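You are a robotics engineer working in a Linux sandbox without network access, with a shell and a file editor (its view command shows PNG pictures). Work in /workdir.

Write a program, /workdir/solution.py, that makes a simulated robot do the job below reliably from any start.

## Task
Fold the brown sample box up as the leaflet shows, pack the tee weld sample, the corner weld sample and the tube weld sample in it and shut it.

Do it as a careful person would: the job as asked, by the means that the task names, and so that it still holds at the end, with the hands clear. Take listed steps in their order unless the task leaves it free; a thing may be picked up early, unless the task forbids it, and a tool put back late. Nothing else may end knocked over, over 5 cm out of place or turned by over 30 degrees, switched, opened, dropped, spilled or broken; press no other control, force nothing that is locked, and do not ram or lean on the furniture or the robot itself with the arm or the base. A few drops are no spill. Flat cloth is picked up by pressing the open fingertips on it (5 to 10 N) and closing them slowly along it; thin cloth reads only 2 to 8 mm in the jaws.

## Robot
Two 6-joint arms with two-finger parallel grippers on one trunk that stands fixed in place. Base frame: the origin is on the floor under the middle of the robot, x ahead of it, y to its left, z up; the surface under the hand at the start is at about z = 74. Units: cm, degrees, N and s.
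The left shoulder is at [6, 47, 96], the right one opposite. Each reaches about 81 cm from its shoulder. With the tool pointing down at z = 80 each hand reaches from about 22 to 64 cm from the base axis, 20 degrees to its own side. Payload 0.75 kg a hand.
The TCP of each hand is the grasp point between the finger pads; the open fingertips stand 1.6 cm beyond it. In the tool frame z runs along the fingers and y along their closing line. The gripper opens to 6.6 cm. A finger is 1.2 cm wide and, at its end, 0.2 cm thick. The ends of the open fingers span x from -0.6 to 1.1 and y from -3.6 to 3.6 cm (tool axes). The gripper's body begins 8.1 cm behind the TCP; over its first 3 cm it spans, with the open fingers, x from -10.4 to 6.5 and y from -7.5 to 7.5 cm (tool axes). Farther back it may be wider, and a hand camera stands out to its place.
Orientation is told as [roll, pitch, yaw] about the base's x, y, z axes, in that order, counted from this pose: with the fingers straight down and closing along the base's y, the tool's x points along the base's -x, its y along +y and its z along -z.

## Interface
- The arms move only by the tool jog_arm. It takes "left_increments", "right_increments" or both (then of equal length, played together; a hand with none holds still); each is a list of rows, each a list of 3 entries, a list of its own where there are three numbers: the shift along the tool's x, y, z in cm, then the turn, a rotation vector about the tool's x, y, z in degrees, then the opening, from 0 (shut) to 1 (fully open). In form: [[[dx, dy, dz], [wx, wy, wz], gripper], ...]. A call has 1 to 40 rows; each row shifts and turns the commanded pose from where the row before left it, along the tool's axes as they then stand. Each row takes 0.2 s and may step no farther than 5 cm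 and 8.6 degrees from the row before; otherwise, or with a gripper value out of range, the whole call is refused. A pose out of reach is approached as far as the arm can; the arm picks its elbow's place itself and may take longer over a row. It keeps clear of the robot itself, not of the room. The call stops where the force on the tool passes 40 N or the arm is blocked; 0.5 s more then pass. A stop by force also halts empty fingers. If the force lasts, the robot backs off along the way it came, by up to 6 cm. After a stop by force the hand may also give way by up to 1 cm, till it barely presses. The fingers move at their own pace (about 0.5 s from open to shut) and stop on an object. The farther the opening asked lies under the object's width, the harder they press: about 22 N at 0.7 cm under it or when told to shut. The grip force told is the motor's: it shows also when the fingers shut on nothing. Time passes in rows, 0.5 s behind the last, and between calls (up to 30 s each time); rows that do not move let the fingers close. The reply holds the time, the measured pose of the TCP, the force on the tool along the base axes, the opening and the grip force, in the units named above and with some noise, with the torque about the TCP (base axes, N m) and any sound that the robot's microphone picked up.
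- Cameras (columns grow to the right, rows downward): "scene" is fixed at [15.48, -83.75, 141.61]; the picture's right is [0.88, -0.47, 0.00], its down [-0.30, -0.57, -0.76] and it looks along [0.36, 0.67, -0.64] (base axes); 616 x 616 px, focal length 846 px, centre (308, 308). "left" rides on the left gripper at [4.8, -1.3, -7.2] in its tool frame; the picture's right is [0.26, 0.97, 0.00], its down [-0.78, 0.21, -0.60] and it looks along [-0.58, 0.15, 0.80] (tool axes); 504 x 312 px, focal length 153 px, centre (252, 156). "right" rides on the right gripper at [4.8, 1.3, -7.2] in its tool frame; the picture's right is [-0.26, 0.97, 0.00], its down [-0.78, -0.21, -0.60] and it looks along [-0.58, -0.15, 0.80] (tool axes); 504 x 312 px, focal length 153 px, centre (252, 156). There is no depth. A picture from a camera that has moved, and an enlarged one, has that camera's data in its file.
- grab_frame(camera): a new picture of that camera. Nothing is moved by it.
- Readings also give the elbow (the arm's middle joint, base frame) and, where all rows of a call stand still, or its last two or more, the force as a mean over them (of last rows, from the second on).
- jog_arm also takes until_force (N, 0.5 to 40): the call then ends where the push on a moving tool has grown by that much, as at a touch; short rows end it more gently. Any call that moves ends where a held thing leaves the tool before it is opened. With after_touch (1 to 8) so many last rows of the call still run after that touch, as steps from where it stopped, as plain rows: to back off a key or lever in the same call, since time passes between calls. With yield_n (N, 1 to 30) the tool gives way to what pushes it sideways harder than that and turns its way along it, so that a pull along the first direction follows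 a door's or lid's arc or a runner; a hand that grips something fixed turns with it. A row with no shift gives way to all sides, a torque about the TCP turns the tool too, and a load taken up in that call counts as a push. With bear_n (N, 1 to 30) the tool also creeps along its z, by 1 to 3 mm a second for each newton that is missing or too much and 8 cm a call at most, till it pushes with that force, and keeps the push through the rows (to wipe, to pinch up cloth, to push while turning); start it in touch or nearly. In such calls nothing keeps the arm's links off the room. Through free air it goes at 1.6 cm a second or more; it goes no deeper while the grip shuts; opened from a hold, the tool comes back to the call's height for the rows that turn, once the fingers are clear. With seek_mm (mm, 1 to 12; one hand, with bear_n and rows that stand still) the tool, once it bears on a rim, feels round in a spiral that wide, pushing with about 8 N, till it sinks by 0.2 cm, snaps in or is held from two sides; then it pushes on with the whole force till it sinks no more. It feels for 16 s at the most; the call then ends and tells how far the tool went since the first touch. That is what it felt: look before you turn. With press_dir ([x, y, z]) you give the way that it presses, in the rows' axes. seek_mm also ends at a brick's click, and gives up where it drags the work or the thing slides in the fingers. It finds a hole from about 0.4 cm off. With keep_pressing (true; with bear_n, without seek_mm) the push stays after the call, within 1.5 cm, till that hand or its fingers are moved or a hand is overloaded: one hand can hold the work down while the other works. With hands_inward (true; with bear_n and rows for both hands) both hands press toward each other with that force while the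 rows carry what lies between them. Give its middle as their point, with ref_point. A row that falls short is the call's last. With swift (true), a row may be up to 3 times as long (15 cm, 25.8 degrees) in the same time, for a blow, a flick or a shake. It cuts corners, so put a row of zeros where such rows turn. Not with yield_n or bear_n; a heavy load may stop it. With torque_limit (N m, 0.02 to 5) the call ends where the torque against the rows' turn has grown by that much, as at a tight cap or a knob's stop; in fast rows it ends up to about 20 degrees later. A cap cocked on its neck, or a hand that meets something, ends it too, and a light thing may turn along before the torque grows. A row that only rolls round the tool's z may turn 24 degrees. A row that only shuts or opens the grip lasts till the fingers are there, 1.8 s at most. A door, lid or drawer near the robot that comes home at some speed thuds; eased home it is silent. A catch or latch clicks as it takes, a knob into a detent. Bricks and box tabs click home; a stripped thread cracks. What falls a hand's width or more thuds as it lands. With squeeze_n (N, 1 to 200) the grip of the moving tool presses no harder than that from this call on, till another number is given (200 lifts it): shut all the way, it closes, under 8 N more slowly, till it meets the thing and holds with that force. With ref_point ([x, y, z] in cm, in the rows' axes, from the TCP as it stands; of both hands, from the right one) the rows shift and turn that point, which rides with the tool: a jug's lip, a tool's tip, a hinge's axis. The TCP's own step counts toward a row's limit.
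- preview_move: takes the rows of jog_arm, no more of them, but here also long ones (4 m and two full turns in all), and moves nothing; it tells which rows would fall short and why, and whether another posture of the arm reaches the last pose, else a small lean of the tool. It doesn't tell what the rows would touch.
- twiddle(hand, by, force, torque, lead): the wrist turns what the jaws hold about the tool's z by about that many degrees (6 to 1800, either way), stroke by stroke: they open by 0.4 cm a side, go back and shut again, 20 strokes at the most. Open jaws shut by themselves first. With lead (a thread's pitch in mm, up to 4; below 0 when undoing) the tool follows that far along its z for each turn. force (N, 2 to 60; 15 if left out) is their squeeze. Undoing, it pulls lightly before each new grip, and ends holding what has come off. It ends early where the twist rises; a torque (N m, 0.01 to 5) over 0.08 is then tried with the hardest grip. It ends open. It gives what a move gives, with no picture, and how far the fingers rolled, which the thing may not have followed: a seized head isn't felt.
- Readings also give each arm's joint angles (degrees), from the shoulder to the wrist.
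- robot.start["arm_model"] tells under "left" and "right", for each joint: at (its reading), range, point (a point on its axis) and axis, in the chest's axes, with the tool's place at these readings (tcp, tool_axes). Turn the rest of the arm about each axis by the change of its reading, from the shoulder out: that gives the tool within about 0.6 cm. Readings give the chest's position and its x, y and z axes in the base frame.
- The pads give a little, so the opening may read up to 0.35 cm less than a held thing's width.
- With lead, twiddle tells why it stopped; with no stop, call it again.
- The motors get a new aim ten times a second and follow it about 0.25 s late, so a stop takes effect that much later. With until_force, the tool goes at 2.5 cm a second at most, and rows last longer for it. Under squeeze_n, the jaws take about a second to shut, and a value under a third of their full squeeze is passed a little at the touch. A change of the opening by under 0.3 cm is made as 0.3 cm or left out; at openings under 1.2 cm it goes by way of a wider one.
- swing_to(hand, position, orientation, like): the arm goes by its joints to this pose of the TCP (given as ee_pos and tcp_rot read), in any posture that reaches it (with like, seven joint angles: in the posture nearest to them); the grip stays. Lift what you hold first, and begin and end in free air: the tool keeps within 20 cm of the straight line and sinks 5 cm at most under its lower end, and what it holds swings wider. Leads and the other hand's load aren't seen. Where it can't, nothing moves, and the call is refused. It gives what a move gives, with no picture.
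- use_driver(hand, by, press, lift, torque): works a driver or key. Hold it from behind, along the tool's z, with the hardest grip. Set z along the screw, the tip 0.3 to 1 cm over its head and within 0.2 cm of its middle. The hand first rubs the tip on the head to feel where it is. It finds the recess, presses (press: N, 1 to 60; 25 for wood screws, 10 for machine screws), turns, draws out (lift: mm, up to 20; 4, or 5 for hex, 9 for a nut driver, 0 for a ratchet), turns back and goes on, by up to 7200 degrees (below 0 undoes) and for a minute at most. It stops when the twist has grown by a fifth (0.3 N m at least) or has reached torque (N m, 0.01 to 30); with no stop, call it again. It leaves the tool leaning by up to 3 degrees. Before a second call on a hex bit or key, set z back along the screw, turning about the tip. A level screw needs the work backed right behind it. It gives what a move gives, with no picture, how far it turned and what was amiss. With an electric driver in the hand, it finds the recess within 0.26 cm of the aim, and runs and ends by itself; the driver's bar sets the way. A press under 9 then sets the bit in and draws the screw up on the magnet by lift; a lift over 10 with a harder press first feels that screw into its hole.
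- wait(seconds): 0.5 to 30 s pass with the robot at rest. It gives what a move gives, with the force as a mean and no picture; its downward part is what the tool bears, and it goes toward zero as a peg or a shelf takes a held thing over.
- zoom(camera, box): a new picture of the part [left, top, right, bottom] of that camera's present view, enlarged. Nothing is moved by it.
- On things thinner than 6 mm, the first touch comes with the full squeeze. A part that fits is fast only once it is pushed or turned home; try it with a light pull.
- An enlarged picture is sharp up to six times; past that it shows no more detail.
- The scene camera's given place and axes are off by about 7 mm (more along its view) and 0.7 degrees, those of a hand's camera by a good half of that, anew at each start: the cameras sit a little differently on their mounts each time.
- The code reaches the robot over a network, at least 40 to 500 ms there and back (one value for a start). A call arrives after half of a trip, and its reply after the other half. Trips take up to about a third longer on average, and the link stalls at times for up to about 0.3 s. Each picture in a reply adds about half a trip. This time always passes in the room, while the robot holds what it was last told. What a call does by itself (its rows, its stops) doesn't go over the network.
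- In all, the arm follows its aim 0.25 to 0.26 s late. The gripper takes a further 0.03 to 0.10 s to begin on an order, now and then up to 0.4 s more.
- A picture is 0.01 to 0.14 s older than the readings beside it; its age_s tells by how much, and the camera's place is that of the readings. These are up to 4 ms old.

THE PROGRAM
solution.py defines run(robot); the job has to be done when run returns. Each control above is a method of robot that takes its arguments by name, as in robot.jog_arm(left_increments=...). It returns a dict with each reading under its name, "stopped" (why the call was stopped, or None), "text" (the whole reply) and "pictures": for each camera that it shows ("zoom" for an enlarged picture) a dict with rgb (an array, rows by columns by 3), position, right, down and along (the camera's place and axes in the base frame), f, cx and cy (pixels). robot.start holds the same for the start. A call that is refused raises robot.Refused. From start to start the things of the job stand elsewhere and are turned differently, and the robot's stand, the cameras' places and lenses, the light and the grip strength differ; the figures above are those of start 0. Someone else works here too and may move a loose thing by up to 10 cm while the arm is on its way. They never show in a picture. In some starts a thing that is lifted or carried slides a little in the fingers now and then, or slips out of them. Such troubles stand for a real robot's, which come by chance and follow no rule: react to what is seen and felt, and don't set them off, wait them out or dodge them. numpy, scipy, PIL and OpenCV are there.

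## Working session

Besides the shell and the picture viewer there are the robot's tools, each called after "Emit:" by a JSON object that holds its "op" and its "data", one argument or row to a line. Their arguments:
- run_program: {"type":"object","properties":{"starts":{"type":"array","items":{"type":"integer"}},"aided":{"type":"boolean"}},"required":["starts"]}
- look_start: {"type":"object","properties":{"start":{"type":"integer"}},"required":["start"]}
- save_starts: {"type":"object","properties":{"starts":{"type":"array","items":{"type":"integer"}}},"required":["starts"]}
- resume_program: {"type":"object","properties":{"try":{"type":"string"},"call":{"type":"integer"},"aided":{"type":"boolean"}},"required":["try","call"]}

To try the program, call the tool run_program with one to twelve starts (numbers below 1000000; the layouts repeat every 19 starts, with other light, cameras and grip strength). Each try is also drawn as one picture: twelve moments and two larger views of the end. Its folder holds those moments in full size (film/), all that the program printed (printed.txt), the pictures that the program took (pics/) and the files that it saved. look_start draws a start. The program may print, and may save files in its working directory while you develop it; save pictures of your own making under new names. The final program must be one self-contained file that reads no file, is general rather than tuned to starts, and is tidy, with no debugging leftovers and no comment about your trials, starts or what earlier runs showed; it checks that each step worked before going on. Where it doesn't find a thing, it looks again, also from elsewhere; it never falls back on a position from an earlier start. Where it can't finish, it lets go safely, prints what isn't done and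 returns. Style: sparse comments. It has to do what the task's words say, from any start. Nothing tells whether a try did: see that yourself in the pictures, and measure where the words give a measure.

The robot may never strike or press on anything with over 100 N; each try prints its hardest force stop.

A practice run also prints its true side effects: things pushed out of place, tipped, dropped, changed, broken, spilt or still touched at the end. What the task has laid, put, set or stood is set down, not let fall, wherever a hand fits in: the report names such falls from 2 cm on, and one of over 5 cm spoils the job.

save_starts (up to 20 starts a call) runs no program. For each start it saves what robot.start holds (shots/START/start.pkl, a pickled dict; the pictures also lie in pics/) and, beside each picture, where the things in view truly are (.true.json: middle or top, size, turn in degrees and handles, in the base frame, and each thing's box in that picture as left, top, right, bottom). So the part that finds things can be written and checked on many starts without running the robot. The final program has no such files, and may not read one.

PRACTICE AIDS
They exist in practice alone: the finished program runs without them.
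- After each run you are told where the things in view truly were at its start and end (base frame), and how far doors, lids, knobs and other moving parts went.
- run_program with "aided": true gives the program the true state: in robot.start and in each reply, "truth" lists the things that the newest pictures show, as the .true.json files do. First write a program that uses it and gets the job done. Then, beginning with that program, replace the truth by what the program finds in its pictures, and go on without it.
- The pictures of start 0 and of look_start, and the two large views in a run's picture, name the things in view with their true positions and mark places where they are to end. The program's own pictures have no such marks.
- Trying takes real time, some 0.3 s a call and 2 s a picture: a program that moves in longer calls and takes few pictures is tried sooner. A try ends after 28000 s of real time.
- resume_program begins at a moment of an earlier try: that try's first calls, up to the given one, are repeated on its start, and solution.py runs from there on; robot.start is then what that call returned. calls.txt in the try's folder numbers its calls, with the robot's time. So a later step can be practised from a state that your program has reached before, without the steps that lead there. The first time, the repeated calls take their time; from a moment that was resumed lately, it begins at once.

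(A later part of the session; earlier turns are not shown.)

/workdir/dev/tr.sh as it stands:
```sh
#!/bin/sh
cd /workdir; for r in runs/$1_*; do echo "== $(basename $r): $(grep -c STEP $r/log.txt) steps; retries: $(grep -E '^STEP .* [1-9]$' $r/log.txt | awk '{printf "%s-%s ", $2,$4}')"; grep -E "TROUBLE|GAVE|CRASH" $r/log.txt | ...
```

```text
truly, parts that move: brown sample box inner wall turns from 90 (shut) to 0 (open) degrees: 0 at the start, 0 to 111.1 on the way, 99 at the end; brown sample box right front ear turns from 90 (shut) to 0 (open) degrees: -0 at the start, -73.5 to 165.1 on the way, 89.5 at the end; brown sample box left back ear turns from 90 (shut) to 0 (open) degrees: 0 at the start, -70 to 172 on the way, 89.5 at the end; brown sample box wall top turns from 90 (shut) to 0 (open) degrees: -0 at the start, -0 to 98.5 on the way, 79.8 at the end; brown sample box left lid wing turns from 90 (shut) to 0 (open) degrees: 0 at the start, 0 to 171.6 on the way, 97.7 at the end; brown sample box front wall turns from 90 (shut) to 0 (open) degrees: -0 at the start, -0 to 91.6 on the way, 89.3 at the end; brown sample box left side turns from 90 (shut) to 0 (open) degrees: 0 at the start, -1.1 to 157.7 on the way, 90.7 at the end; brown sample box right side turns from 90 (shut) to 0 (open) degrees: 0 at the start, -0.1 to 159.2 on the way, 90.2 at the end

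start 221: the program ran to its end; ended at 945 s after 561 calls; force stops 1, the hardest at 40 N; side effects: lab box is still touched; picture: runs/110_start221/film.png
truly, at the start (base frame, cm): brown sample box middle [46.5, -2.7, 74.1], turned 75.0 degrees; tee weld sample middle [27.7, 23.3, 75.0], turned -3.0 degrees; brown sample box inside top [46.3, -2.7, 74.3], turned 75.0 degrees; corner weld sample middle [43.9, 33.5, 75.0], turned -1.0 degrees; tube weld sample middle [29.0, -13.8, 75.0], turned 9.0 degrees; brown sample box left lid wing middle [29.4, -8.6, 74.1], turned to 0.0 degrees (shut 90.0, open 0.0); brown sample box lid middle [32.2, 1.1, 74.1], turned to -0.0 degrees (shut 90.0, open 0.0); brown sample box lid flap middle [25.8, 2.8, 74.1], turned to 0.0 degrees (shut 90.0, open 0.0); brown sample box left back ear middle [36.3, -11.5, 74.1], turned to 0.0 degrees (shut 90.0, open 0.0); brown sample box back wall middle [39.1, -0.7, 74.1], turned to -0.0 degrees (shut 90.0, open 0.0); brown sample box right lid wing middle [34.6, 10.9, 74.1], turned to 0.0 degrees (shut 90.0, open 0.0); brown sample box left side middle [43.6, -13.4, 74.1], turned to 0.0 degrees (shut 90.0, open 0.0); brown sample box right back ear middle [42.0, 10.0, 74.1], turned to 0.0 degrees (shut 90.0, open 0.0); brown sample box right side middle [49.3, 8.1, 74.1], turned to 0.0 degrees (shut 90.0, open 0.0); brown sample box left front ear middle [51.1, -15.4, 74.1], turned to -0.0 degrees (shut 90.0, open 0.0); brown sample box front wall middle [53.8, -4.6, 74.1], turned to -0.0 degrees (shut 90.0, open 0.0)
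truly, at the end (base frame, cm): brown sample box middle [41.0, 0.0, 74.1], turned -43.0 degrees; tee weld sample middle [27.7, 23.3, 75.0], turned -3.0 degrees; brown sample box inside top [41.1, 0.1, 74.3], turned -43.0 degrees; corner weld sample middle [43.9, 33.5, 75.0], turned -1.0 degrees; tube weld sample middle [27.6, -25.0, 75.0], turned 6.0 degrees; brown sample box back wall middle [46.2, 5.6, 74.2], turned to 0.7 degrees (shut 90.0, open 0.0); brown sample box right back ear middle [49.6, -0.9, 76.0], turned to 92.9 degrees (shut 90.0, open 0.0); brown sample box wall top middle [37.4, -3.9, 78.1], turned to 85.4 degrees (shut 90.0, open 0.0); brown sample box inner wall middle [37.6, -3.6, 76.2], turned to 93.6 degrees (shut 90.0, open 0.0); brown sample box front wall middle [37.1, -4.2, 76.1], turned to 89.2 degrees (shut 90.0, open 0.0); brown sample box left back ear middle [39.5, 8.4, 76.0], turned to 94.2 degrees (shut 90.0, open 0.0); brown sample box right side middle [47.7, -6.2, 76.1], turned to 91.9 degrees (shut 90.0, open 0.0); brown sample box lid middle [51.1, 10.8, 74.2], turned to -0.1 degrees (shut 90.0, open 0.0); brown sample box left side middle [34.4, 6.2, 76.1], turned to 91.9 degrees (shut 90.0, open 0.0); brown sample box left front ear middle [32.5, 0.6, 76.0], turned to 89.5 degrees (shut 90.0, open 0.0); brown sample box right lid wing middle [58.6, 4.1, 74.2], turned to 0.5 degrees (shut 90.0, open 0.0)
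truly, parts that move: brown sample box left lid wing turns from 90 (shut) to 0 (open) degrees: 0 at the start, 0 to 0.5 on the way, 0.5 at the end; brown sample box lid turns from 90 (shut) to 0 (open) degrees: -0 at the start, -0.4 to 0.8 on the way, -0.1 at the end; brown sample box lid flap turns from 90 (shut) to 0 (open) degrees: 0 at the start, 0 to 0.3 on the way, 0.3 at the end; brown sample box left back ear turns from 90 (shut) to 0 (open) degrees: 0 at the start, -71.2 to 172 on the way, 94.2 at the end; brown sample box back wall turns from 90 (shut) to 0 (open) degrees: -0 at the start, -1 to 2 on the way, 0.7 at the end; brown sample box right lid wing turns from 90 (shut) to 0 (open) degrees: 0 at the start, 0 to 0.5 on the way, 0.5 at the end; brown sample box left side turns from 90 (shut) to 0 (open) degrees: 0 at the start, 0 to 158.5 on the way, 91.9 at the end; brown sample box right back ear turns from 90 (shut) to 0 (open) degrees: 0 at the start, -27.9 to 172 on the way, 92.9 at the end

start 222: the program ran to its end; ended at 971 s after 577 calls; force stops 0; side effects: none; picture: runs/110_start222/film.png
truly, at the start (base frame, cm): brown sample box middle [37.6, -10.2, 74.1], turned -102.0 degrees; tee weld sample middle [37.4, 15.7, 75.0], turned -55.0 degrees; brown sample box inside top [37.8, -10.3, 74.3], turned -102.0 degrees; corner weld sample middle [51.5, 9.7, 75.0], turned 161.0 degrees; tube weld sample middle [38.7, -29.1, 75.0], turned -5.0 degrees; brown sample box left front ear middle [32.4, 2.2, 74.1], turned to -0.0 degrees (shut 90.0, open 0.0); brown sample box left side middle [40.0, 0.6, 74.1], turned to 0.0 degrees (shut 90.0, open 0.0); brown sample box right side middle [35.2, -21.1, 74.1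], turned to 0.0 degrees (shut 90.0, open 0.0); brown sample box left back ear middle [47.3, -1.0, 74.1], turned to 0.0 degrees (shut 90.0, open 0.0); brown sample box right front ear middle [27.7, -19.4, 74.1], turned to -0.0 degrees (shut 90.0, open 0.0); brown sample box front wall middle [30.2, -8.6, 74.1], turned to -0.0 degrees (shut 90.0, open 0.0); brown sample box right back ear middle [42.6, -22.7, 74.1], turned to 0.0 degrees (shut 90.0, open 0.0); brown sample box wall top middle [27.9, -8.1, 74.1], turned to -0.0 degrees (shut 90.0, open 0.0); brown sample box inner wall middle [25.7, -7.7, 74.1], turned to -0.0 degrees (shut 90.0, open 0.0); brown sample box back wall middle [45.1, -11.9, 74.1], turned to -0.0 degrees (shut 90.0, open 0.0); brown sample box right lid wing middle [50.1, -23.3, 74.1], turned to 0.0 degrees (shut 90.0, open 0.0)
truly, at the end (base frame, cm): brown sample box middle [34.7, 1.9, 74.1], turned -27.0 degrees; tee weld sample middle [40.0, 27.4, 75.0], turned -116.0 degrees; brown sample box inside top [34.8, 2.0, 74.3], turned -27.0 degrees; corner weld sample middle [52.3, 29.5, 75.0], turned 162.0 degrees; tube weld sample middle [37.5, -32.8, 75.0], turned -5.0 degrees; brown sample box lid flap middle [41.8, 16.0, 85.0], turned to 65.4 degrees (shut 90.0, open 0.0); brown sample box left lid wing middle [32.4, 16.1, 81.4], turned to 97.7 degrees (shut 90.0, open 0.0); brown sample box lid middle [40.3, 13.0, 80.2], turned to 0.0 degrees (shut 90.0, open 0.0); brown sample box right lid wing middle [47.6, 8.5, 81.4], turned to 98.8 degrees (shut 90.0, open 0.0); brown sample box back wall middle [37.9, 8.2, 75.5], turned to 41.5 degrees (shut 90.0, open 0.0); brown sample box left back ear middle [31.0, 9.7, 76.0], turned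 to 90.9 degrees (shut 90.0, open 0.0); brown sample box right back ear middle [43.2, 3.4, 76.1], turned to 94.2 degrees (shut 90.0, open 0.0); brown sample box left side middle [26.6, 5.9, 76.1], turned to 91.7 degrees (shut 90.0, open 0.0); brown sample box right side middle [42.9, -2.2, 76.1], turned to 90.4 degrees (shut 90.0, open 0.0); brown sample box wall top middle [32.3, -2.9, 78.1], turned to 80.4 degrees (shut 90.0, open 0.0); brown sample box inner wall middle [32.5, -2.6, 76.3], turned to 98.4 degrees (shut 90.0, open 0.0)
truly, parts that move: brown sample box left front ear turns from 90 (shut) to 0 (open) degrees: -0 at the start, -67.5 to 164.6 on the way, 89.5 at the end; brown sample box left side turns from 90 (shut) to 0 (open) degrees: 0 at the start, -0.2 to 157 on the way, 91.7 at the end; brown sample box right side turns from 90 (shut) to 0 (open) degrees: 0 at the start, 0 to 154.8 on the way, 90.4 at the end; brown sample box left back ear turns from 90 (shut) to 0 (open) degrees: 0 at the start, -67.5 to 172 on the way, 90.9 at the end; brown sample box right front ear turns from 90 (shut) to 0 (open) degrees: -0 at the start, -60.2 to 164.8 on the way, 89.5 at the end; brown sample box front wall turns from 90 (shut) to 0 (open) degrees: -0 at the start, -0.3 to 91.6 on the way, 89.3 at the end; brown sample box right back ear turns from 90 (shut) to 0 (open) degrees: 0 at the start, -60.1 to 172 on the way, 94.2 at the end; brown sample box wall top turns from 90 (shut) to 0 (open) degrees: -0 at the start, -0 to 98.7 on the way, 80.4 at the end

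start 223: the program ran to its end; ended at 837 s after 546 calls; force stops 0; side effects: none; picture: runs/110_start223/film.png
truly, at the start (base frame, cm): brown sample box middle [39.4, -1.7, 74.1], turned 58.0 degrees; tee weld sample middle [52.8, 22.2, 75.0], turned 81.0 degrees; brown sample box inside top [39.3, -1.6, 74.3], turned 58.0 degrees; corner weld sample middle [34.3, 20.8, 75.0], turned 90.0 degrees; tube weld sample middle [44.7, -22.8, 75.0], turned 49.0 degrees; brown sample box left front ear middle [40.2, -15.2, 74.1], turned to 0.0 degrees (shut 90.0, open 0.0); brown sample box left side middle [33.6, -11.2, 74.1], turned to 0.0 degrees (shut 90.0, open 0.0); brown sample box right back ear middle [38.8, 11.7, 74.1], turned to 0.0 degrees (shut 90.0, open 0.0); brown sample box right lid wing middle [32.0, 14.7, 74.1], turned to 0.0 degrees (shut 90.0, open 0.0); brown sample box front wall middle [45.9, -5.7, 74.1], turned to -0.0 degrees (shut 90.0, open 0.0); brown sample box wall top middle [47.9, -6.9, 74.1], turned to -0.0 degrees (shut 90.0, open 0.0); brown sample box inner wall middle [49.8, -8.1, 74.1], turned to -0.0 degrees (shut 90.0, open 0.0); brown sample box left back ear middle [27.2, -7.2, 74.1], turned to 0.0 degrees (shut 90.0, open 0.0); brown sample box right side middle [45.3, 7.7, 74.1], turned to 0.0 degrees (shut 90.0, open 0.0); brown sample box back wall middle [32.9, 2.3, 74.1], turned to -0.0 degrees (shut 90.0, open 0.0); brown sample box lid middle [26.9, 6.0, 74.1], turned to -0.0 degrees (shut 90.0, open 0.0)
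truly, at the end (base frame, cm): brown sample box middle [35.4, -3.0, 74.1], turned -36.0 degrees; brown sample box inside top [35.5, -2.9, 74.3], turned -36.0 degrees; brown sample box wall top middle [32.3, -7.3, 78.1], turned to 81.3 degrees (shut 90.0, open 0.0); brown sample box front wall middle [32.1, -7.6, 76.1], turned to 89.3 degrees (shut 90.0, open 0.0); brown sample box inner wall middle [32.5, -7.0, 76.2], turned to 97.6 degrees (shut 90.0, open 0.0); brown sample box lid flap middle [32.8, -6.6, 75.9], turned to 82.9 degrees (shut 90.0, open 0.0); brown sample box left back ear middle [33.0, 5.4, 76.1], turned to 89.8 degrees (shut 90.0, open 0.0); brown sample box right side middle [42.8, -8.4, 76.1], turned to 89.8 degrees (shut 90.0, open 0.0); brown sample box left lid wing middle [28.9, 2.5, 76.3], turned to 97.2 degrees (shut 90.0, open 0.0); brown sample box left side middle [28.1, 2.4, 76.1], turned to 90.7 degrees (shut 90.0, open 0.0); brown sample box lid middle [35.8, -2.4, 77.7], turned to 96.5 degrees (shut 90.0, open 0.0); brown sample box back wall middle [38.8, 1.6, 76.1], turned to 87.1 degrees (shut 90.0, open 0.0)
truly, parts that move: brown sample box left front ear turns from 90 (shut) to 0 (open) degrees: 0 at the start, -65 to 166.4 on the way, 89.5 at the end; brown sample box left side turns from 90 (shut) to 0 (open) degrees: 0 at the start, 0 to 156.3 on the way, 90.7 at the end; brown sample box right back ear turns from 90 (shut) to 0 (open) degrees: 0 at the start, -45.3 to 172 on the way, 96.9 at the end; brown sample box right lid wing turns from 90 (shut) to 0 (open) degrees: 0 at the start, 0 to 171.1 on the way, 96.8 at the end; brown sample box front wall turns from 90 (shut) to 0 (open) degrees: -0 at the start, -0.2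 to 91.6 on the way, 89.3 at the end; brown sample box wall top turns from 90 (shut) to 0 (open) degrees: -0 at the start, -0 to 98.1 on the way, 81.3 at the end; brown sample box inner wall turns from 90 (shut) to 0 (open) degrees: -0 at the start, -0 to 101.1 on the way, 97.6 at the end; brown sample box left back ear turns from 90 (shut) to 0 (open) degrees: 0 at the start, -64.9 to 172 on the way, 89.8 at the end

start 224: the program ran to its end; ended at 835 s after 560 calls; force stops 0; side effects: none; picture: runs/110_start224/film.png
truly, at the start (base frame, cm): brown sample box middle [40.6, -12.4, 74.1], turned -102.0 degrees; tee weld sample middle [41.3, 22.4, 75.0], turned 65.0 degrees; brown sample box inside top [40.7, -12.5, 74.3], turned -102.0 degrees; corner weld sample middle [41.3, 11.2, 75.0], turned -83.0 degrees; tube weld sample middle [30.3, -27.7, 75.0], turned 121.0 degrees; brown sample box right side middle [38.2, -23.3, 74.1], turned to 0.0 degrees (shut 90.0, open 0.0); brown sample box right front ear middle [30.7, -21.7, 74.1], turned to -0.0 degrees (shut 90.0, open 0.0); brown sample box right back ear middle [45.6, -24.8, 74.1], turned to 0.0 degrees (shut 90.0, open 0.0); brown sample box front wall middle [33.1, -10.8, 74.1], turned to -0.0 degrees (shut 90.0, open 0.0); brown sample box back wall middle [48.0, -14.0, 74.1], turned to -0.0 degrees (shut 90.0, open 0.0); brown sample box right lid wing middle [53.1, -25.4, 74.1], turned to 0.0 degrees (shut 90.0, open 0.0); brown sample box wall top middle [30.9, -10.4, 74.1], turned to -0.0 degrees (shut 90.0, open 0.0); brown sample box inner wall middle [28.7, -9.9, 74.1], turned to 0.0 degrees (shut 90.0, open 0.0); brown sample box lid middle [55.0, -15.5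, 74.1], turned to -0.0 degrees (shut 90.0, open 0.0); brown sample box left front ear middle [35.3, 0.0, 74.1], turned to -0.0 degrees (shut 90.0, open 0.0); brown sample box left side middle [42.9, -1.6, 74.1], turned to 0.0 degrees (shut 90.0, open 0.0)
truly, at the end (base frame, cm): brown sample box middle [32.4, -3.1, 74.1], turned -34.0 degrees; brown sample box wall top middle [29.4, -7.6, 78.1], turned to 79.1 degrees (shut 90.0, open 0.0); brown sample box front wall middle [29.2, -7.8, 76.1], turned to 89.3 degrees (shut 90.0, open 0.0); brown sample box inner wall middle [29.6, -7.3, 76.3], turned to 99.7 degrees (shut 90.0, open 0.0); brown sample box right side middle [40.0, -8.2, 76.1], turned to 89.8 degrees (shut 90.0, open 0.0); brown sample box right lid wing middle [39.8, -7.4, 76.4], turned to 96.8 degrees (shut 90.0, open 0.0); brown sample box lid middle [32.8, -2.5, 77.8], turned to 95.4 degrees (shut 90.0, open 0.0); brown sample box left lid wing middle [25.6, 2.0, 76.4], turned to 98.0 degrees (shut 90.0, open 0.0); brown sample box left side middle [24.8, 1.9, 76.1], turned to 91.7 degrees (shut 90.0, open 0.0); brown sample box back wall middle [35.6, 1.7, 76.1], turned to 87.1 degrees (shut 90.0, open 0.0); brown sample box right back ear middle [41.1, -2.5, 76.1], turned to 91.0 degrees (shut 90.0, open 0.0)
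truly, parts that move: brown sample box right side turns from 90 (shut) to 0 (open) degrees: 0 at the start, -0.1 to 153.8 on the way, 89.8 at the end; brown sample box right front ear turns from 90 (shut) to 0 (open) degrees: -0 at the start, -54 to 165.7 on the way, 89.5 at the end; brown sample box right back ear turns from 90 (shut) to 0 (open) degrees: 0 at the start, -53.9 to 172 on the way, 91 at the end; brown sample box front wall turns from 90 (shut) to 0 (open) degrees: -0 at the start, -0.2 to 91.4 on the way, 89.3 at the end; brown sample box back wall turns from 90 (shut) to 0 (open) degrees: -0 at the start, -0.9 to 91.1 on the way, 87.1 at the end; brown sample box right lid wing turns from 90 (shut) to 0 (open) degrees: 0 at the start, 0 to 171.2 on the way, 96.8 at the end; brown sample box wall top turns from 90 (shut) to 0 (open) degrees: -0 at the start, -0 to 93.9 on the way, 79.1 at the end; brown sample box inner wall turns from 90 (shut) to 0 (open) degrees: 0 at the start, 0 to 110.5 on the way, 99.7 at the end

start 225: the program ran to its end; ended at 982 s after 632 calls; force stops 2, the hardest at 40 N; side effects: none; picture: runs/110_start225/film.png
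truly, at the start (base frame, cm): brown sample box middle [34.3, 2.6, 74.1], turned -97.0 degrees; tee weld sample middle [59.3, 14.1, 75.0], turned 152.0 degrees; brown sample box inside top [34.4, 2.6, 74.3], turned -97.0 degrees; corner weld sample middle [28.6, 19.8, 75.0], turned -7.0 degrees; tube weld sample middle [36.2, -28.5, 75.0], turned 78.0 degrees; brown sample box right side middle [33.0, -8.4, 74.1], turned to 0.0 degrees (shut 90.0, open 0.0); brown sample box right front ear middle [25.3, -7.5, 74.1], turned to -0.0 degrees (shut 90.0, open 0.0); brown sample box right back ear middle [40.5, -9.3, 74.1], turned to 0.0 degrees (shut 90.0, open 0.0); brown sample box left side middle [35.5, 13.6, 74.1], turned to 0.0 degrees (shut 90.0, open 0.0); brown sample box left front ear middle [27.8, 14.5, 74.1], turned to -0.0 degrees (shut 90.0, open 0.0); brown sample box left back ear middle [43.0, 12.7, 74.1], turned to 0.0 degrees (shut 90.0, open 0.0); brown sample box front wall middle [26.7, 3.5, 74.1], turned to -0.0 degrees (shut 90.0, open 0.0); brown sample box wall top middle [24.4, 3.7, 74.1], turned to -0.0 degrees (shut 90.0, open 0.0); brown sample box right lid wing middle [48.0, -9.2, 74.1], turned to 0.0 degrees (shut 90.0, open 0.0); brown sample box inner wall middle [22.2, 4.0, 74.1], turned to -0.0 degrees (shut 90.0, open 0.0); brown sample box back wall middle [41.8, 1.7, 74.1], turned to -0.0 degrees (shut 90.0, open 0.0)
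truly, at the end (base frame, cm): brown sample box middle [35.3, -2.2, 74.1], turned -38.0 degrees; brown sample box inside top [35.4, -2.0, 74.3], turned -38.0 degrees; brown sample box wall top middle [32.0, -6.4, 78.1], turned to 79.2 degrees (shut 90.0, open 0.0); brown sample box left back ear middle [33.2, 6.3, 76.0], turned to 89.6 degrees (shut 90.0, open 0.0); brown sample box front wall middle [31.8, -6.6, 76.1], turned to 89.3 degrees (shut 90.0, open 0.0); brown sample box inner wall middle [32.2, -6.1, 76.3], turned to 99.6 degrees (shut 90.0, open 0.0); brown sample box left lid wing middle [28.9, 3.6, 76.4], turned to 96.9 degrees (shut 90.0, open 0.0); brown sample box left side middle [28.2, 3.5, 76.1], turned to 91.8 degrees (shut 90.0, open 0.0); brown sample box right side middle [42.5, -7.8, 76.1], turned to 89.8 degrees (shut 90.0, open 0.0); brown sample box lid middle [35.7, -1.6, 77.8], turned to 96.0 degrees (shut 90.0, open 0.0); brown sample box back wall middle [38.9, 2.4, 76.1], turned to 87.1 degrees (shut 90.0, open 0.0)
truly, parts that move: brown sample box right side turns from 90 (shut) to 0 (open) degrees: 0 at the start, 0 to 152 on the way, 89.8 at the end; brown sample box right front ear turns from 90 (shut) to 0 (open) degrees: -0 at the start, -49.4 to 168.3 on the way, 89.5 at the end; brown sample box right back ear turns from 90 (shut) to 0 (open) degrees: 0 at the start, -49.3 to 172 on the way, 93.7 at the end; brown sample box left side turns from 90 (shut) to 0 (open) degrees: 0 at the start, 0 to 157.5 on the way, 91.8 at the end; brown sample box left front ear turns from 90 (shut) to 0 (open) degrees: -0 at the start, -69.2 to 163.7 on the way, 89.5 at the end; brown sample box left back ear turns from 90 (shut) to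 0 (open) degrees: 0 at the start, -69.1 to 172.1 on the way, 89.6 at the end; brown sample box front wall turns from 90 (shut) to 0 (open) degrees: -0 at the start, -0.2 to 91.6 on the way, 89.3 at the end; brown sample box wall top turns from 90 (shut) to 0 (open) degrees: -0 at the start, -0 to 98.5 on the way, 79.2 at the end

start 226: the program ran to its end; ended at 832 s after 493 calls; force stops 0; side effects: none; picture: runs/110_start226/film.png
truly, at the start (base frame, cm): brown sample box middle [41.0, 4.3, 74.1], turned -63.0 degrees; tee weld sample middle [35.3, 31.4, 75.0], turned -142.0 degrees; brown sample box inside top [41.2, 4.4, 74.3], turned -63.0 degrees; corner weld sample middle [29.1, 25.3, 75.0], turned -23.0 degrees; tube weld sample middle [61.0, -7.0, 75.0], turned 22.0 degrees; sample box leaflet middle [57.4, 48.3, 87.3], turned -51.0 degrees; brown sample box inner wall middle [30.2, -1.2, 74.1], turned to 0.0 degrees (shut 90.0, open 0.0); brown sample box wall top middle [32.2, -0.2, 74.1], turned to -0.0 degrees (shut 90.0, open 0.0); brown sample box front wall middle [34.2, 0.9, 74.1], turned to -0.0 degrees (shut 90.0, open 0.0); brown sample box right front ear middle [39.2, -9.1, 74.1], turned to -0.0 degrees (shut 90.0, open 0.0); brown sample box left lid wing middle [49.8, 20.1, 74.1], turned to 0.0 degrees (shut 90.0, open 0.0); brown sample box left back ear middle [42.7, 17.6, 74.1], turned to 0.0 degrees (shut 90.0, open 0.0); brown sample box left front ear middle [29.1, 10.7, 74.1], turned to -0.0 degrees (shut 90.0, open 0.0); brown sample box right side middle [46.1, -5.6, 74.1], turned to 0.0 degrees (shut 90.0, open 0.0); brown sample box left side middle [36.0, 14.2, 74.1], turned to 0.0 degrees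 (shut 90.0, open 0.0); brown sample box back wall middle [47.8, 7.8, 74.1], turned to -0.0 degrees (shut 90.0, open 0.0)
truly, at the end (base frame, cm): brown sample box middle [33.0, -0.5, 74.1], turned -39.0 degrees; brown sample box inside top [33.1, -0.4, 74.3], turned -39.0 degrees; brown sample box right front ear middle [34.8, -8.9, 76.1], turned to 89.5 degrees (shut 90.0, open 0.0); brown sample box wall top middle [29.6, -4.6, 78.1], turned to 80.2 degrees (shut 90.0, open 0.0); brown sample box front wall middle [29.4, -4.9, 76.1], turned to 89.3 degrees (shut 90.0, open 0.0); brown sample box inner wall middle [29.9, -4.3, 76.3], turned to 98.6 degrees (shut 90.0, open 0.0); brown sample box left lid wing middle [26.8, 5.3, 76.4], turned to 96.7 degrees (shut 90.0, open 0.0); brown sample box left side middle [26.0, 5.3, 76.1], turned to 91.4 degrees (shut 90.0, open 0.0); brown sample box lid flap middle [30.2, -4.0, 75.9], turned to 83.3 degrees (shut 90.0, open 0.0); brown sample box right side middle [40.1, -6.3, 76.1], turned to 90.2 degrees (shut 90.0, open 0.0); brown sample box right lid wing middle [40.0, -5.5, 76.4], turned to 96.6 degrees (shut 90.0, open 0.0); brown sample box back wall middle [36.7, 4.0, 76.1], turned to 87.1 degrees (shut 90.0, open 0.0); sample box leaflet middle [57.4, 48.3, 87.3], turned -51.0 degrees; brown sample box lid middle [33.5, 0.1, 77.8], turned to 96.1 degrees (shut 90.0, open 0.0); brown sample box right back ear middle [41.7, -0.7, 76.1], turned to 89.6 degrees (shut 90.0, open 0.0)
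truly, parts that move: brown sample box inner wall turns from 90 (shut) to 0 (open) degrees: 0 at the start, 0 to 110.3 on the way, 98.6 at the end; brown sample box wall top turns from 90 (shut) to 0 (open) degrees: -0 at the start, -0 to 98.8 on the way, 80.2 at the end; brown sample box front wall turns from 90 (shut) to 0 (open) degrees: -0 at the start, -0.1 to 91.2 on the way, 89.3 at the end; brown sample box right front ear turns from 90 (shut) to 0 (open) degrees: -0 at the start, -70.8 to 166.4 on the way, 89.5 at the end; brown sample box left lid wing turns from 90 (shut) to 0 (open) degrees: 0 at the start, 0 to 170.4 on the way, 96.7 at the end; brown sample box left back ear turns from 90 (shut) to 0 (open) degrees: 0 at the start, -73.3 to 172 on the way, 96.9 at the end; brown sample box left front ear turns from 90 (shut) to 0 (open) degrees: -0 at the start, -73.3 to 157.7 on the way, 89.5 at the end; brown sample box right side turns from 90 (shut) to 0 (open) degrees: 0 at the start, -0.1 to 158.3 on the way, 90.2 at the end

start 227: the program ran to its end; ended at 948 s after 517 calls; force stops 0; side effects: none; picture: runs/110_start227/film.png
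truly, at the start (base frame, cm): brown sample box middle [45.4, 10.1, 74.1], turned -32.0 degrees; tee weld sample middle [32.9, 24.6, 75.0], turned -150.0 degrees; brown sample box inside top [45.5, 10.3, 74.3], turned -32.0 degrees; corner weld sample middle [36.7, 33.1, 75.0], turned -38.0 degrees; tube weld sample middle [59.5, -7.3, 75.0], turned 172.0 degrees; brown sample box inner wall middle [38.9, -0.2, 74.1], turned to 0.0 degrees (shut 90.0, open 0.0); brown sample box wall top middle [40.1, 1.7, 74.1], turned to -0.0 degrees (shut 90.0, open 0.0); brown sample box front wall middle [41.4, 3.7, 74.1], turned to -0.0 degrees (shut 90.0, open 0.0); brown sample box left front ear middle [31.9, 9.5, 74.1], turned to -0.0 degrees (shut 90.0, open 0.0); brown sample box right front ear middle [50.7, -2.3, 74.1], turned to -0.0 degrees (shut 90.0, open 0.0); brown sample box left side middle [36.0, 16.1, 74.1], turned to 0.0 degrees (shut 90.0, open 0.0); brown sample box right side middle [54.8, 4.2, 74.1], turned to 0.0 degrees (shut 90.0, open 0.0); brown sample box left back ear middle [40.1, 22.4, 74.1], turned to 0.0 degrees (shut 90.0, open 0.0); brown sample box left lid wing middle [44.9, 28.2, 74.1], turned to 0.0 degrees (shut 90.0, open 0.0); brown sample box back wall middle [49.5, 16.6, 74.1], turned to -0.0 degrees (shut 90.0, open 0.0); brown sample box right back ear middle [58.8, 10.6, 74.1], turned to 0.0 degrees (shut 90.0, open 0.0)
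truly, at the end (base frame, cm): brown sample box middle [37.6, -1.5, 74.1], turned -38.0 degrees; brown sample box inside top [37.7, -1.3, 74.3], turned -38.0 degrees; brown sample box wall top middle [34.3, -5.7, 78.1], turned to 80.0 degrees (shut 90.0, open 0.0); brown sample box front wall middle [34.1, -5.9, 76.1], turned to 89.3 degrees (shut 90.0, open 0.0); brown sample box inner wall middle [34.5, -5.4, 76.3], turned to 98.7 degrees (shut 90.0, open 0.0); brown sample box lid flap middle [34.8, -5.0, 76.3], turned to 85.0 degrees (shut 90.0, open 0.0); brown sample box left lid wing middle [31.3, 4.2, 76.5], turned to 98.7 degrees (shut 90.0, open 0.0); brown sample box left side middle [30.5, 4.2, 76.1], turned to 91.8 degrees (shut 90.0, open 0.0); brown sample box right side middle [44.8, -7.2, 76.1], turned to 89.8 degrees (shut 90.0, open 0.0); brown sample box right lid wing middle [44.6, -6.4, 76.5], turned to 97.5 degrees (shut 90.0, open 0.0); brown sample box left front ear middle [29.1, -1.5, 76.0], turned to 89.5 degrees (shut 90.0, open 0.0); brown sample box lid middle [38.0, -0.9, 77.9], turned to 94.4 degrees (shut 90.0, open 0.0); brown sample box back wall middle [41.2, 3.0, 76.1], turned to 87.1 degrees (shut 90.0, open 0.0)
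truly, parts that move: brown sample box inner wall turns from 90 (shut) to 0 (open) degrees: 0 at the start, 0 to 110.8 on the way, 98.7 at the end; brown sample box wall top turns from 90 (shut) to 0 (open) degrees: -0 at the start, -0 to 98.3 on the way, 80 at the end; brown sample box front wall turns from 90 (shut) to 0 (open) degrees: -0 at the start, -0.3 to 91.7 on the way, 89.3 at the end; brown sample box left front ear turns from 90 (shut) to 0 (open) degrees: -0 at the start, -75.3 to 168.2 on the way, 89.5 at the end; brown sample box right front ear turns from 90 (shut) to 0 (open) degrees: -0 at the start, -45.4 to 165.7 on the way, 89.5 at the end; brown sample box left side turns from 90 (shut) to 0 (open) degrees: 0 at the start, 0 to 159.7 on the way, 91.8 at the end; brown sample box right side turns from 90 (shut) to 0 (open) degrees: 0 at the start, -0.1 to 150.7 on the way, 89.8 at the end; brown sample box left back ear turns from 90 (shut) to 0 (open) degrees: 0 at the start, -75.3 to 172 on the way, 92.4 at the end

start 228: the program ran to its end; ended at 1056 s after 597 calls; force stops 0; side effects: none; picture: runs/110_start228/film.png
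truly, at the start (base frame, cm): brown sample box middle [51.7, -21.9, 74.1], turned 146.0 degrees; tee weld sample middle [28.5, -13.5, 75.0], turned 110.0 degrees; corner weld sample middle [38.0, 8.0, 75.0], turned 0.0 degrees; tube weld sample middle [26.1, -36.3, 75.0], turned -33.0 degrees; brown sample box right side middle [42.5, -15.7, 74.1], turned to 0.0 degrees (shut 90.0, open 0.0); brown sample box right front ear middle [46.8, -9.3, 74.1], turned to -0.0 degrees (shut 90.0, open 0.0); brown sample box lid flap middle [39.8, -39.7, 74.1], turned to 0.0 degrees (shut 90.0, open 0.0); brown sample box right back ear middle [38.3, -22.0, 74.1], turned to 0.0 degrees (shut 90.0, open 0.0); brown sample box lid middle [43.5, -34.1, 74.1], turned to -0.0 degrees (shut 90.0, open 0.0); brown sample box right lid wing middle [35.0, -28.7, 74.1], turned to 0.0 degrees (shut 90.0, open 0.0); brown sample box left lid wing middle [51.7, -40.0, 74.1], turned to 0.0 degrees (shut 90.0, open 0.0); brown sample box back wall middle [47.4, -28.3, 74.1], turned to -0.0 degrees (shut 90.0, open 0.0); brown sample box left back ear middle [56.7, -34.4, 74.1], turned to 0.0 degrees (shut 90.0, open 0.0); brown sample box front wall middle [56.0, -15.6, 74.1], turned to -0.0 degrees (shut 90.0, open 0.0); brown sample box wall top middle [57.2, -13.7, 74.1], turned to -0.0 degrees (shut 90.0, open 0.0); brown sample box inner wall middle [58.5, -11.8, 74.1], turned to 0.0 degrees (shut 90.0, open 0.0)
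truly, at the end (base frame, cm): brown sample box middle [34.0, -2.5, 74.1], turned -29.0 degrees; brown sample box inside top [34.1, -2.3, 74.3], turned -29.0 degrees; brown sample box wall top middle [31.4, -7.2, 78.1], turned to 81.0 degrees (shut 90.0, open 0.0); brown sample box front wall middle [31.3, -7.4, 76.1], turned to 89.3 degrees (shut 90.0, open 0.0); brown sample box inner wall middle [31.6, -6.8, 76.2], turned to 97.8 degrees (shut 90.0, open 0.0); brown sample box lid flap middle [31.8, -6.4, 75.9], turned to 82.8 degrees (shut 90.0, open 0.0); brown sample box left back ear middle [30.5, 5.5, 76.1], turned to 89.7 degrees (shut 90.0, open 0.0); brown sample box right side middle [42.0, -6.9, 76.1], turned to 90.3 degrees (shut 90.0, open 0.0); brown sample box right lid wing middle [41.7, -6.1, 76.3], turned to 98.4 degrees (shut 90.0, open 0.0); brown sample box lid middle [34.3, -1.8, 77.7], turned to 96.5 degrees (shut 90.0, open 0.0); brown sample box left lid wing middle [26.8, 2.1, 76.3], turned to 97.8 degrees (shut 90.0, open 0.0); brown sample box left side middle [26.0, 2.0, 76.1], turned to 90.3 degrees (shut 90.0, open 0.0); brown sample box back wall middle [36.8, 2.6, 76.1], turned to 87.1 degrees (shut 90.0, open 0.0)
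truly, parts that move: brown sample box right side turns from 90 (shut) to 0 (open) degrees: 0 at the start, -0.1 to 153.9 on the way, 90.3 at the end; brown sample box right front ear turns from 90 (shut) to 0 (open) degrees: -0 at the start, -55.8 to 164.7 on the way, 89.5 at the end; brown sample box lid flap turns from 90 (shut) to 0 (open) degrees: 0 at the start, 0 to 109.1 on the way, 82.8 at the end; brown sample box right back ear turns from 90 (shut) to 0 (open) degrees: 0 at the start, -55.7 to 172 on the way, 97.6 at the end; brown sample box lid turns from 90 (shut) to 0 (open) degrees: -0 at the start, -3.8 to 96.5 on the way, 96.5 at the end; brown sample box right lid wing turns from 90 (shut) to 0 (open) degrees: 0 at the start, 0 to 172 on the way, 98.4 at the end; brown sample box left lid wing turns from 90 (shut) to 0 (open) degrees: 0 at the start, 0 to 171.4 on the way, 97.8 at the end; brown sample box back wall turns from 90 (shut) to 0 (open) degrees: -0 at the start, -0.1 to 91 on the way, 87.1 at the end

start 229: the program ran to its end; ended at 799 s after 512 calls; force stops 0; side effects: none; picture: runs/110_start229/film.png
truly, at the start (base frame, cm): brown sample box middle [37.8, 7.6, 74.1], turned -41.0 degrees; tee weld sample middle [42.0, 33.8, 75.0], turned -104.0 degrees; brown sample box inside top [37.9, 7.7, 74.3], turned -41.0 degrees; corner weld sample middle [32.4, 24.4, 75.0], turned 0.0 degrees; tube weld sample middle [49.0, -17.0, 75.0], turned 41.0 degrees; sample box leaflet middle [61.2, 42.4, 87.3], turned -31.0 degrees; brown sample box right front ear middle [41.1, -5.6, 74.1], turned to -0.0 degrees (shut 90.0, open 0.0); brown sample box wall top middle [31.3, 0.1, 74.1], turned to -0.0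 degrees (shut 90.0, open 0.0); brown sample box inner wall middle [29.8, -1.6, 74.1], turned to 0.0 degrees (shut 90.0, open 0.0); brown sample box left lid wing middle [40.0, 25.5, 74.1], turned to 0.0 degrees (shut 90.0, open 0.0); brown sample box front wall middle [32.8, 1.8, 74.1], turned to -0.0 degrees (shut 90.0, open 0.0); brown sample box right side middle [46.2, 0.3, 74.1], turned to 0.0 degrees (shut 90.0, open 0.0); brown sample box lid flap middle [51.8, 23.7, 74.1], turned to 0.0 degrees (shut 90.0, open 0.0); brown sample box left back ear middle [34.4, 20.5, 74.1], turned to 0.0 degrees (shut 90.0, open 0.0); brown sample box lid middle [47.4, 18.7, 74.1], turned to -0.0 degrees (shut 90.0, open 0.0); brown sample box left front ear middle [24.3, 9.0, 74.1], turned to -0.0 degrees (shut 90.0, open 0.0)
truly, at the end (base frame, cm): brown sample box middle [32.6, -0.6, 74.1], turned -40.0 degrees; brown sample box inside top [32.7, -0.5, 74.3], turned -40.0 degrees; brown sample box right front ear middle [34.3, -9.0, 76.1], turned to 89.5 degrees (shut 90.0, open 0.0); brown sample box wall top middle [29.1, -4.7, 78.1], turned to 80.2 degrees (shut 90.0, open 0.0); brown sample box front wall middle [28.9, -5.0, 76.1], turned to 89.3 degrees (shut 90.0, open 0.0); brown sample box left lid wing middle [26.3, 5.2, 76.6], turned to 98.1 degrees (shut 90.0, open 0.0); brown sample box inner wall middle [29.4, -4.5, 76.3], turned to 98.6 degrees (shut 90.0, open 0.0); brown sample box lid flap middle [29.7, -4.1, 76.5], turned to 86.0 degrees (shut 90.0, open 0.0); brown sample box left side middle [25.6, 5.2, 76.1], turned to 91.5 degrees (shut 90.0, open 0.0); brown sample box right side middle [39.6, -6.5, 76.1], turned to 89.9 degrees (shut 90.0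, open 0.0); brown sample box right lid wing middle [39.4, -5.8, 76.6], turned to 96.3 degrees (shut 90.0, open 0.0); brown sample box back wall middle [36.3, 3.8, 76.1], turned to 86.9 degrees (shut 90.0, open 0.0); brown sample box lid middle [33.0, -0.1, 78.0], turned to 93.3 degrees (shut 90.0, open 0.0); sample box leaflet middle [61.2, 42.4, 87.3], turned -31.0 degrees; brown sample box right back ear middle [41.3, -1.0, 76.1], turned to 90.5 degrees (shut 90.0, open 0.0)
truly, parts that move: brown sample box right front ear turns from 90 (shut) to 0 (open) degrees: -0 at the start, -27.9 to 171.9 on the way, 89.5 at the end; brown sample box wall top turns from 90 (shut) to 0 (open) degrees: -0 at the start, -0 to 98.6 on the way, 80.2 at the end; brown sample box inner wall turns from 90 (shut) to 0 (open) degrees: 0 at the start, 0 to 109.6 on the way, 98.6 at the end; brown sample box left lid wing turns from 90 (shut) to 0 (open) degrees: 0 at the start, 0 to 172 on the way, 98.1 at the end; brown sample box front wall turns from 90 (shut) to 0 (open) degrees: -0 at the start, -0 to 91.5 on the way, 89.3 at the end; brown sample box right side turns from 90 (shut) to 0 (open) degrees: 0 at the start, 0 to 146 on the way, 89.9 at the end; brown sample box lid flap turns from 90 (shut) to 0 (open) degrees: 0 at the start, 0 to 113.8 on the way, 86 at the end; brown sample box left back ear turns from 90 (shut) to 0 (open) degrees: 0 at the start, -64.1 to 172 on the way, 98.4 at the end
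```

```bash
cd /workdir && dev/tr.sh 110; S='s/(lbe|rbe|lfe|rfe)=[0-9\/]+ //g'; sed -n '/CHECKPOINT raised/,$p' runs/110_start221/log.txt | grep -v "misses\|drag\|share" | cut -c1-200 | sed -E "$S" | head -48
```

```text
== 110_start212: 27 steps; retries: fold-side fold-ear raise-front raise-back 
      1 TROUBLE fold an ear in a hand was stopped: out of reach
== 110_start217: 24 steps; retries: fold-side 
== 110_start219: 26 steps; retries: bring-box fold-side fold-side 
      1 TROUBLE bring the box within reach a hand was stopped: stopped in row 2 (right hand): the force on the tool passed its limit at 40
      1 TROUBLE fold a side up a hand was stopped: stopped in row 5 (left hand): the force on the tool passed its limit at 40 N (the readi
== 110_start221: 16 steps; retries: lock-front lock-front lock-front lock-front lock-front lock-front 
      1 TROUBLE lock the front wall a hand was stopped: stopped in row 2 (left hand): the force on the tool passed its limit at 40 N (the 
      1 GAVE UP could not lock the front wall
== 110_start222: 31 steps; retries: fold-side pack-tee pack-tee pack-tee pack-tee pack-tee pack-tee pack-tee pack-tee 
      1 GAVE UP could not pack the tee sample
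== 110_start223: 25 steps; retries: 
== 110_start224: 28 steps; retries: put-tee put-tee put-corner 
      1 TROUBLE put the tee sample aside the tee sample is not in the jaws
== 110_start225: 29 steps; retries: raise-front lock-front lock-front lock-front pack-corner 
      1 TROUBLE put the corner sample aside the corner sample is not in the jaws
      2 TROUBLE lock the front wall a hand was stopped: stopped in row 2 (right hand): the force on the tool passed its limit at 40 N (the
== 110_start226: 23 steps; retries: 
== 110_start227: 24 steps; retries: 
== 110_start228: 25 steps; retries: fold-side 
== 110_start229: 26 steps; retries: raise-back 
CHECKPOINT raised #278 t=493 real 603
  look #282 t=499  328/3 ls=96/90 rs=85/84 fw=51/50 wt=0/1 iw=0/1 [ 44.1   1.4 -49.1] err[ 0.   0.4 -0.1]
  look #291 t=512  396/1 ls=96/90 rs=85/84 fw=50/49 wt=0/1 iw=0/1 [ 40.   -1.9 -44.3] err[-0.   0.3  0.7]
STEP lock the front wall 0
  look #295 t=517  425/3 ls=98/90 rs=86/84 fw=50/49 wt=0/1 iw=0/1 [ 40.   -1.9 -44.7] err[-0.   0.3  0.3]
  look #300 t=524  415/3 ls=99/92 rs=90/87 fw=50/49 wt=0/1 iw=0/1 [ 39.8  -1.6 -45.1] err[-0.1  0.3 -0.1]
  look #304 t=528  421/0 ls=96/92 rs=90/87 fw=51/49 wt=0/1 iw=0/1 [ 39.8  -1.6 -45.1] err[-0.1  0.3 -0.1]
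  snap #309 t=539 up [-0.03 -0.24 -0.17] ls=96/91 rs=90/86 fw=51/92 wt=0/26 iw=0/12 [ 39.8  -1.3 -45.1] err[-0.   0.4 -0.1]
  snap #311 t=541 over [-0.    0.32  0.37] 0.17 ls=96/91 rs=90/86 fw=51/91 wt=0/63 iw=0/12 [ 39.8  -1.3 -45.1] err[-0.   0.3 -0.1]
  snap #313 t=544 half [0.03 0.06 0.04] -0.06 ls=96/91 rs=90/90 fw=51/88 wt=0/98 iw=0/37 [ 39.8  -1.3 -45.1] err[-0.   0.3 -0.1]
  snap #315 t=546 down [ 0.06 -0.    0.06] 0.11 ls=96/91 rs=90/90 fw=51/89 wt=0/98 iw=0/41 [ 39.8  -1.3 -45.1] err[-0.   0.3 -0.1]
  snap #317 t=549 closed 1.61 [ 0.05  0.1  -0.02] ls=96/91 rs=90/88 fw=51/89 wt=0/74 iw=0/95 bw=0/2 [ 39.8  -1.3 -45.1] err[-0.   0.3 -0.1] TILT 2
  look #326 t=572  322/0 ls=96/91 rs=91/88 fw=91/89 wt=9/78 iw=74/100 [ 39.8  -1.2 -44.6] err[-0.1  0.3  0.4]
STEP lock the front wall 1
  look #331 t=579  443/15 ls=95/91 rs=91/88 fw=92/89 wt=12/79 iw=74/100 [ 39.7  -1.1 -44.7] err[-0.2  0.4  0.3]
  look #336 t=586  485/12 ls=96/92 rs=92/92 fw=90/89 wt=16/79 iw=74/100 [ 39.8  -1.2 -44.7] err[-0.1  0.3  0.3]
  look #340 t=590  467/49 ls=95/92 rs=93/92 fw=94/89 wt=18/79 iw=74/100 [ 39.9  -1.2 -44.7] err[-0.   0.3  0.3]
  SOUND heard: click, click
  snap #345 t=599 up [ 0.08 -0.34  0.15] ls=95/92 rs=93/89 fw=94/91 wt=18/80 iw=74/99 [ 40.   -0.6 -44.7] err[-0.1  0.5  0.3]
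  snap #347 t=602 over [ 0.2  -0.19  0.16] 0.19 ls=95/92 rs=93/89 fw=94/91 wt=18/80 iw=74/99 [ 40.4  -0.1 -44.7] err[-0.1  0.6 -0.7]
  snap #349 t=604 half [ 0.12 -0.27 -0.84] 0.07 ls=95/92 rs=93/89 fw=94/89 wt=18/80 iw=74/99 [ 40.5  -0.1 -44.7] err[-0.   0.6 -0.7]
  snap #351 t=606 down [ 0.32 -0.18 -0.36] 0.12 ls=95/92 rs=93/89 fw=94/90 wt=18/80 iw=74/98 [ 40.5  -0.1 -44.7] err[-0.   0.6 -0.7]
  snap #353 t=608 closed 0.9 [ 0.31 -0.36 -0.42] ls=95/92 rs=93/89 fw=94/91 wt=18/81 iw=74/99 [ 40.5   0.  -44.7] err[-0.1  0.6 -0.7]
  look #362 t=631  324/0 ls=94/92 rs=93/89 fw=91/89 wt=36/82 iw=54/97 [ 40.5  -0.3 -43.5] err[-0.1  0.2 -0.5]
STEP lock the front wall 2
  look #367 t=638  377/11 ls=97/92 rs=94/89 fw=90/89 wt=38/82 iw=55/97 [ 40.6  -0.3 -43.3] err[-0.   0.2 -0.3]
  look #372 t=645  378/7 ls=99/92 rs=96/92 fw=90/89 wt=39/82 iw=56/97 [ 40.6  -0.3 -43.3] err[0.  0.3 0.7]
  look #376 t=652  467/8 ls=97/92 rs=95/92 fw=94/89 wt=39/82 iw=56/97 [ 40.4  -0.4 -43.4] err[-0.2  0.2  0.6]
  snap #381 t=661 up [ 0.   -0.02  0.27] ls=97/92 rs=95/92 fw=94/91 wt=39/82 iw=56/97 [ 40.5   0.3 -43.4] err[-0.3  0.5 -0.4]
  snap #383 t=664 over [0.33 0.15 0.26] 0.13 ls=97/92 rs=95/92 fw=94/90 wt=39/82 iw=56/96 [ 40.8   0.6 -43.4] err[-0.5  0.5 -3.4]
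  snap #385 t=666 half [ 0.01  0.07 -0.72] -0.0 ls=97/92 rs=95/92 fw=94/89 wt=39/83 iw=56/96 [ 40.8   0.6 -43.4] err[-0.5  0.4 -3.4]
  snap #387 t=668 down [-0.22  0.06 -0.36] 0.0 ls=97/92 rs=95/92 fw=94/89 wt=39/83 iw=56/96 [ 40.8   0.6 -43.4] err[-0.5  0.4 -3.4]
  snap #389 t=670 closed 0.9 [-0.18  0.02 -0.43] ls=97/92 rs=95/92 fw=94/90 wt=39/83 iw=56/98 [ 40.8   0.6 -43.4] err[-0.5  0.4 -3.4]
  look #398 t=693  406/9 ls=97/92 rs=94/92 fw=95/89 wt=36/84 iw=57/95 [ 41.1   0.5 -39.8] err[-0.3  0.2  0.2]
  look #403 t=700  366/1 ls=93/92 rs=97/92 fw=92/89 wt=36/84 iw=57/95 [ 41.3   0.8 -39.8] err[-0.   0.5  0.2]
  look #413 t=712  361/0 ls=92/92 rs=98 fw=93/89 wt=38/84 iw=57/95 [ 40.   -2.  -42.8] err[0.  0.4 0.2]
STEP lock the front wall 3
  look #417 t=716  549/7 ls=92/92 rs=97/92 fw=92/89 wt=41/84 iw=58/95 [ 40.   -2.1 -42.9] err[-0.   0.3  0.1]
  look #422 t=723  582/4 ls=94/92 rs=95/92 fw=92/89 wt=39/84 iw=57/95 [ 39.9  -2.  -42.9] err[-0.1  0.3  0.1]
  look #426 t=727  459/12 ls=95/92 rs=94/92 fw=97/89 wt=43/84 iw=57/95 [ 40.   -1.9 -42.9] err[-0.   0.4  0.1]
  snap #431 t=736 up [ 0.39 -0.26  0.13] ls=95/92 rs=94/92 fw=97/91 wt=43/84 iw=57/95 [ 40.   -1.3 -42.9] err[-0.2  0.6  0.1]
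  snap #433 t=739 over [ 0.42 -0.19  0.27] 0.08 ls=95/92 rs=94/92 fw=97/91 wt=43/84 iw=57/95 [ 40.4  -0.9 -42.9] err[-0.2  0.6 -0.9]
  snap #435 t=741 half [ 0.63 -0.14 -0.86] 0.09 ls=95/92 rs=94/92 fw=97/89 wt=43/84 iw=57/95 [ 40.4  -0.9 -42.9] err[-0.2  0.6 -0.9]
  snap #437 t=744 down [ 0.76 -0.19 -0.39] 0.0 ls=95/92 rs=94/92 fw=97/89 wt=43/84 iw=57/95 [ 40.4  -0.9 -42.9] err[-0.2  0.6 -0.9]
  snap #439 t=746 closed 0.9 [ 0.77 -0.3  -0.43] ls=95/92 rs=94/92 fw=97/91 wt=43/84 iw=57/97 [ 40.4  -0.8 -42.9] err[-0.2  0.6 -0.9]
  look #448 t=769  299/0 ls=95/92 rs=95/92 fw=90/89 wt=41/84 iw=54/94 [ 40.7  -1.  -42. ] err[-0.   0.3 -0. ]
STEP lock the front wall 4
  look #453 t=777  513/16 ls=99/92 rs=94/92 fw=91/89 wt=42/84 iw=57/94 [ 40.6  -1.  -42.1] err[-0.1  0.3 -0.1]
```

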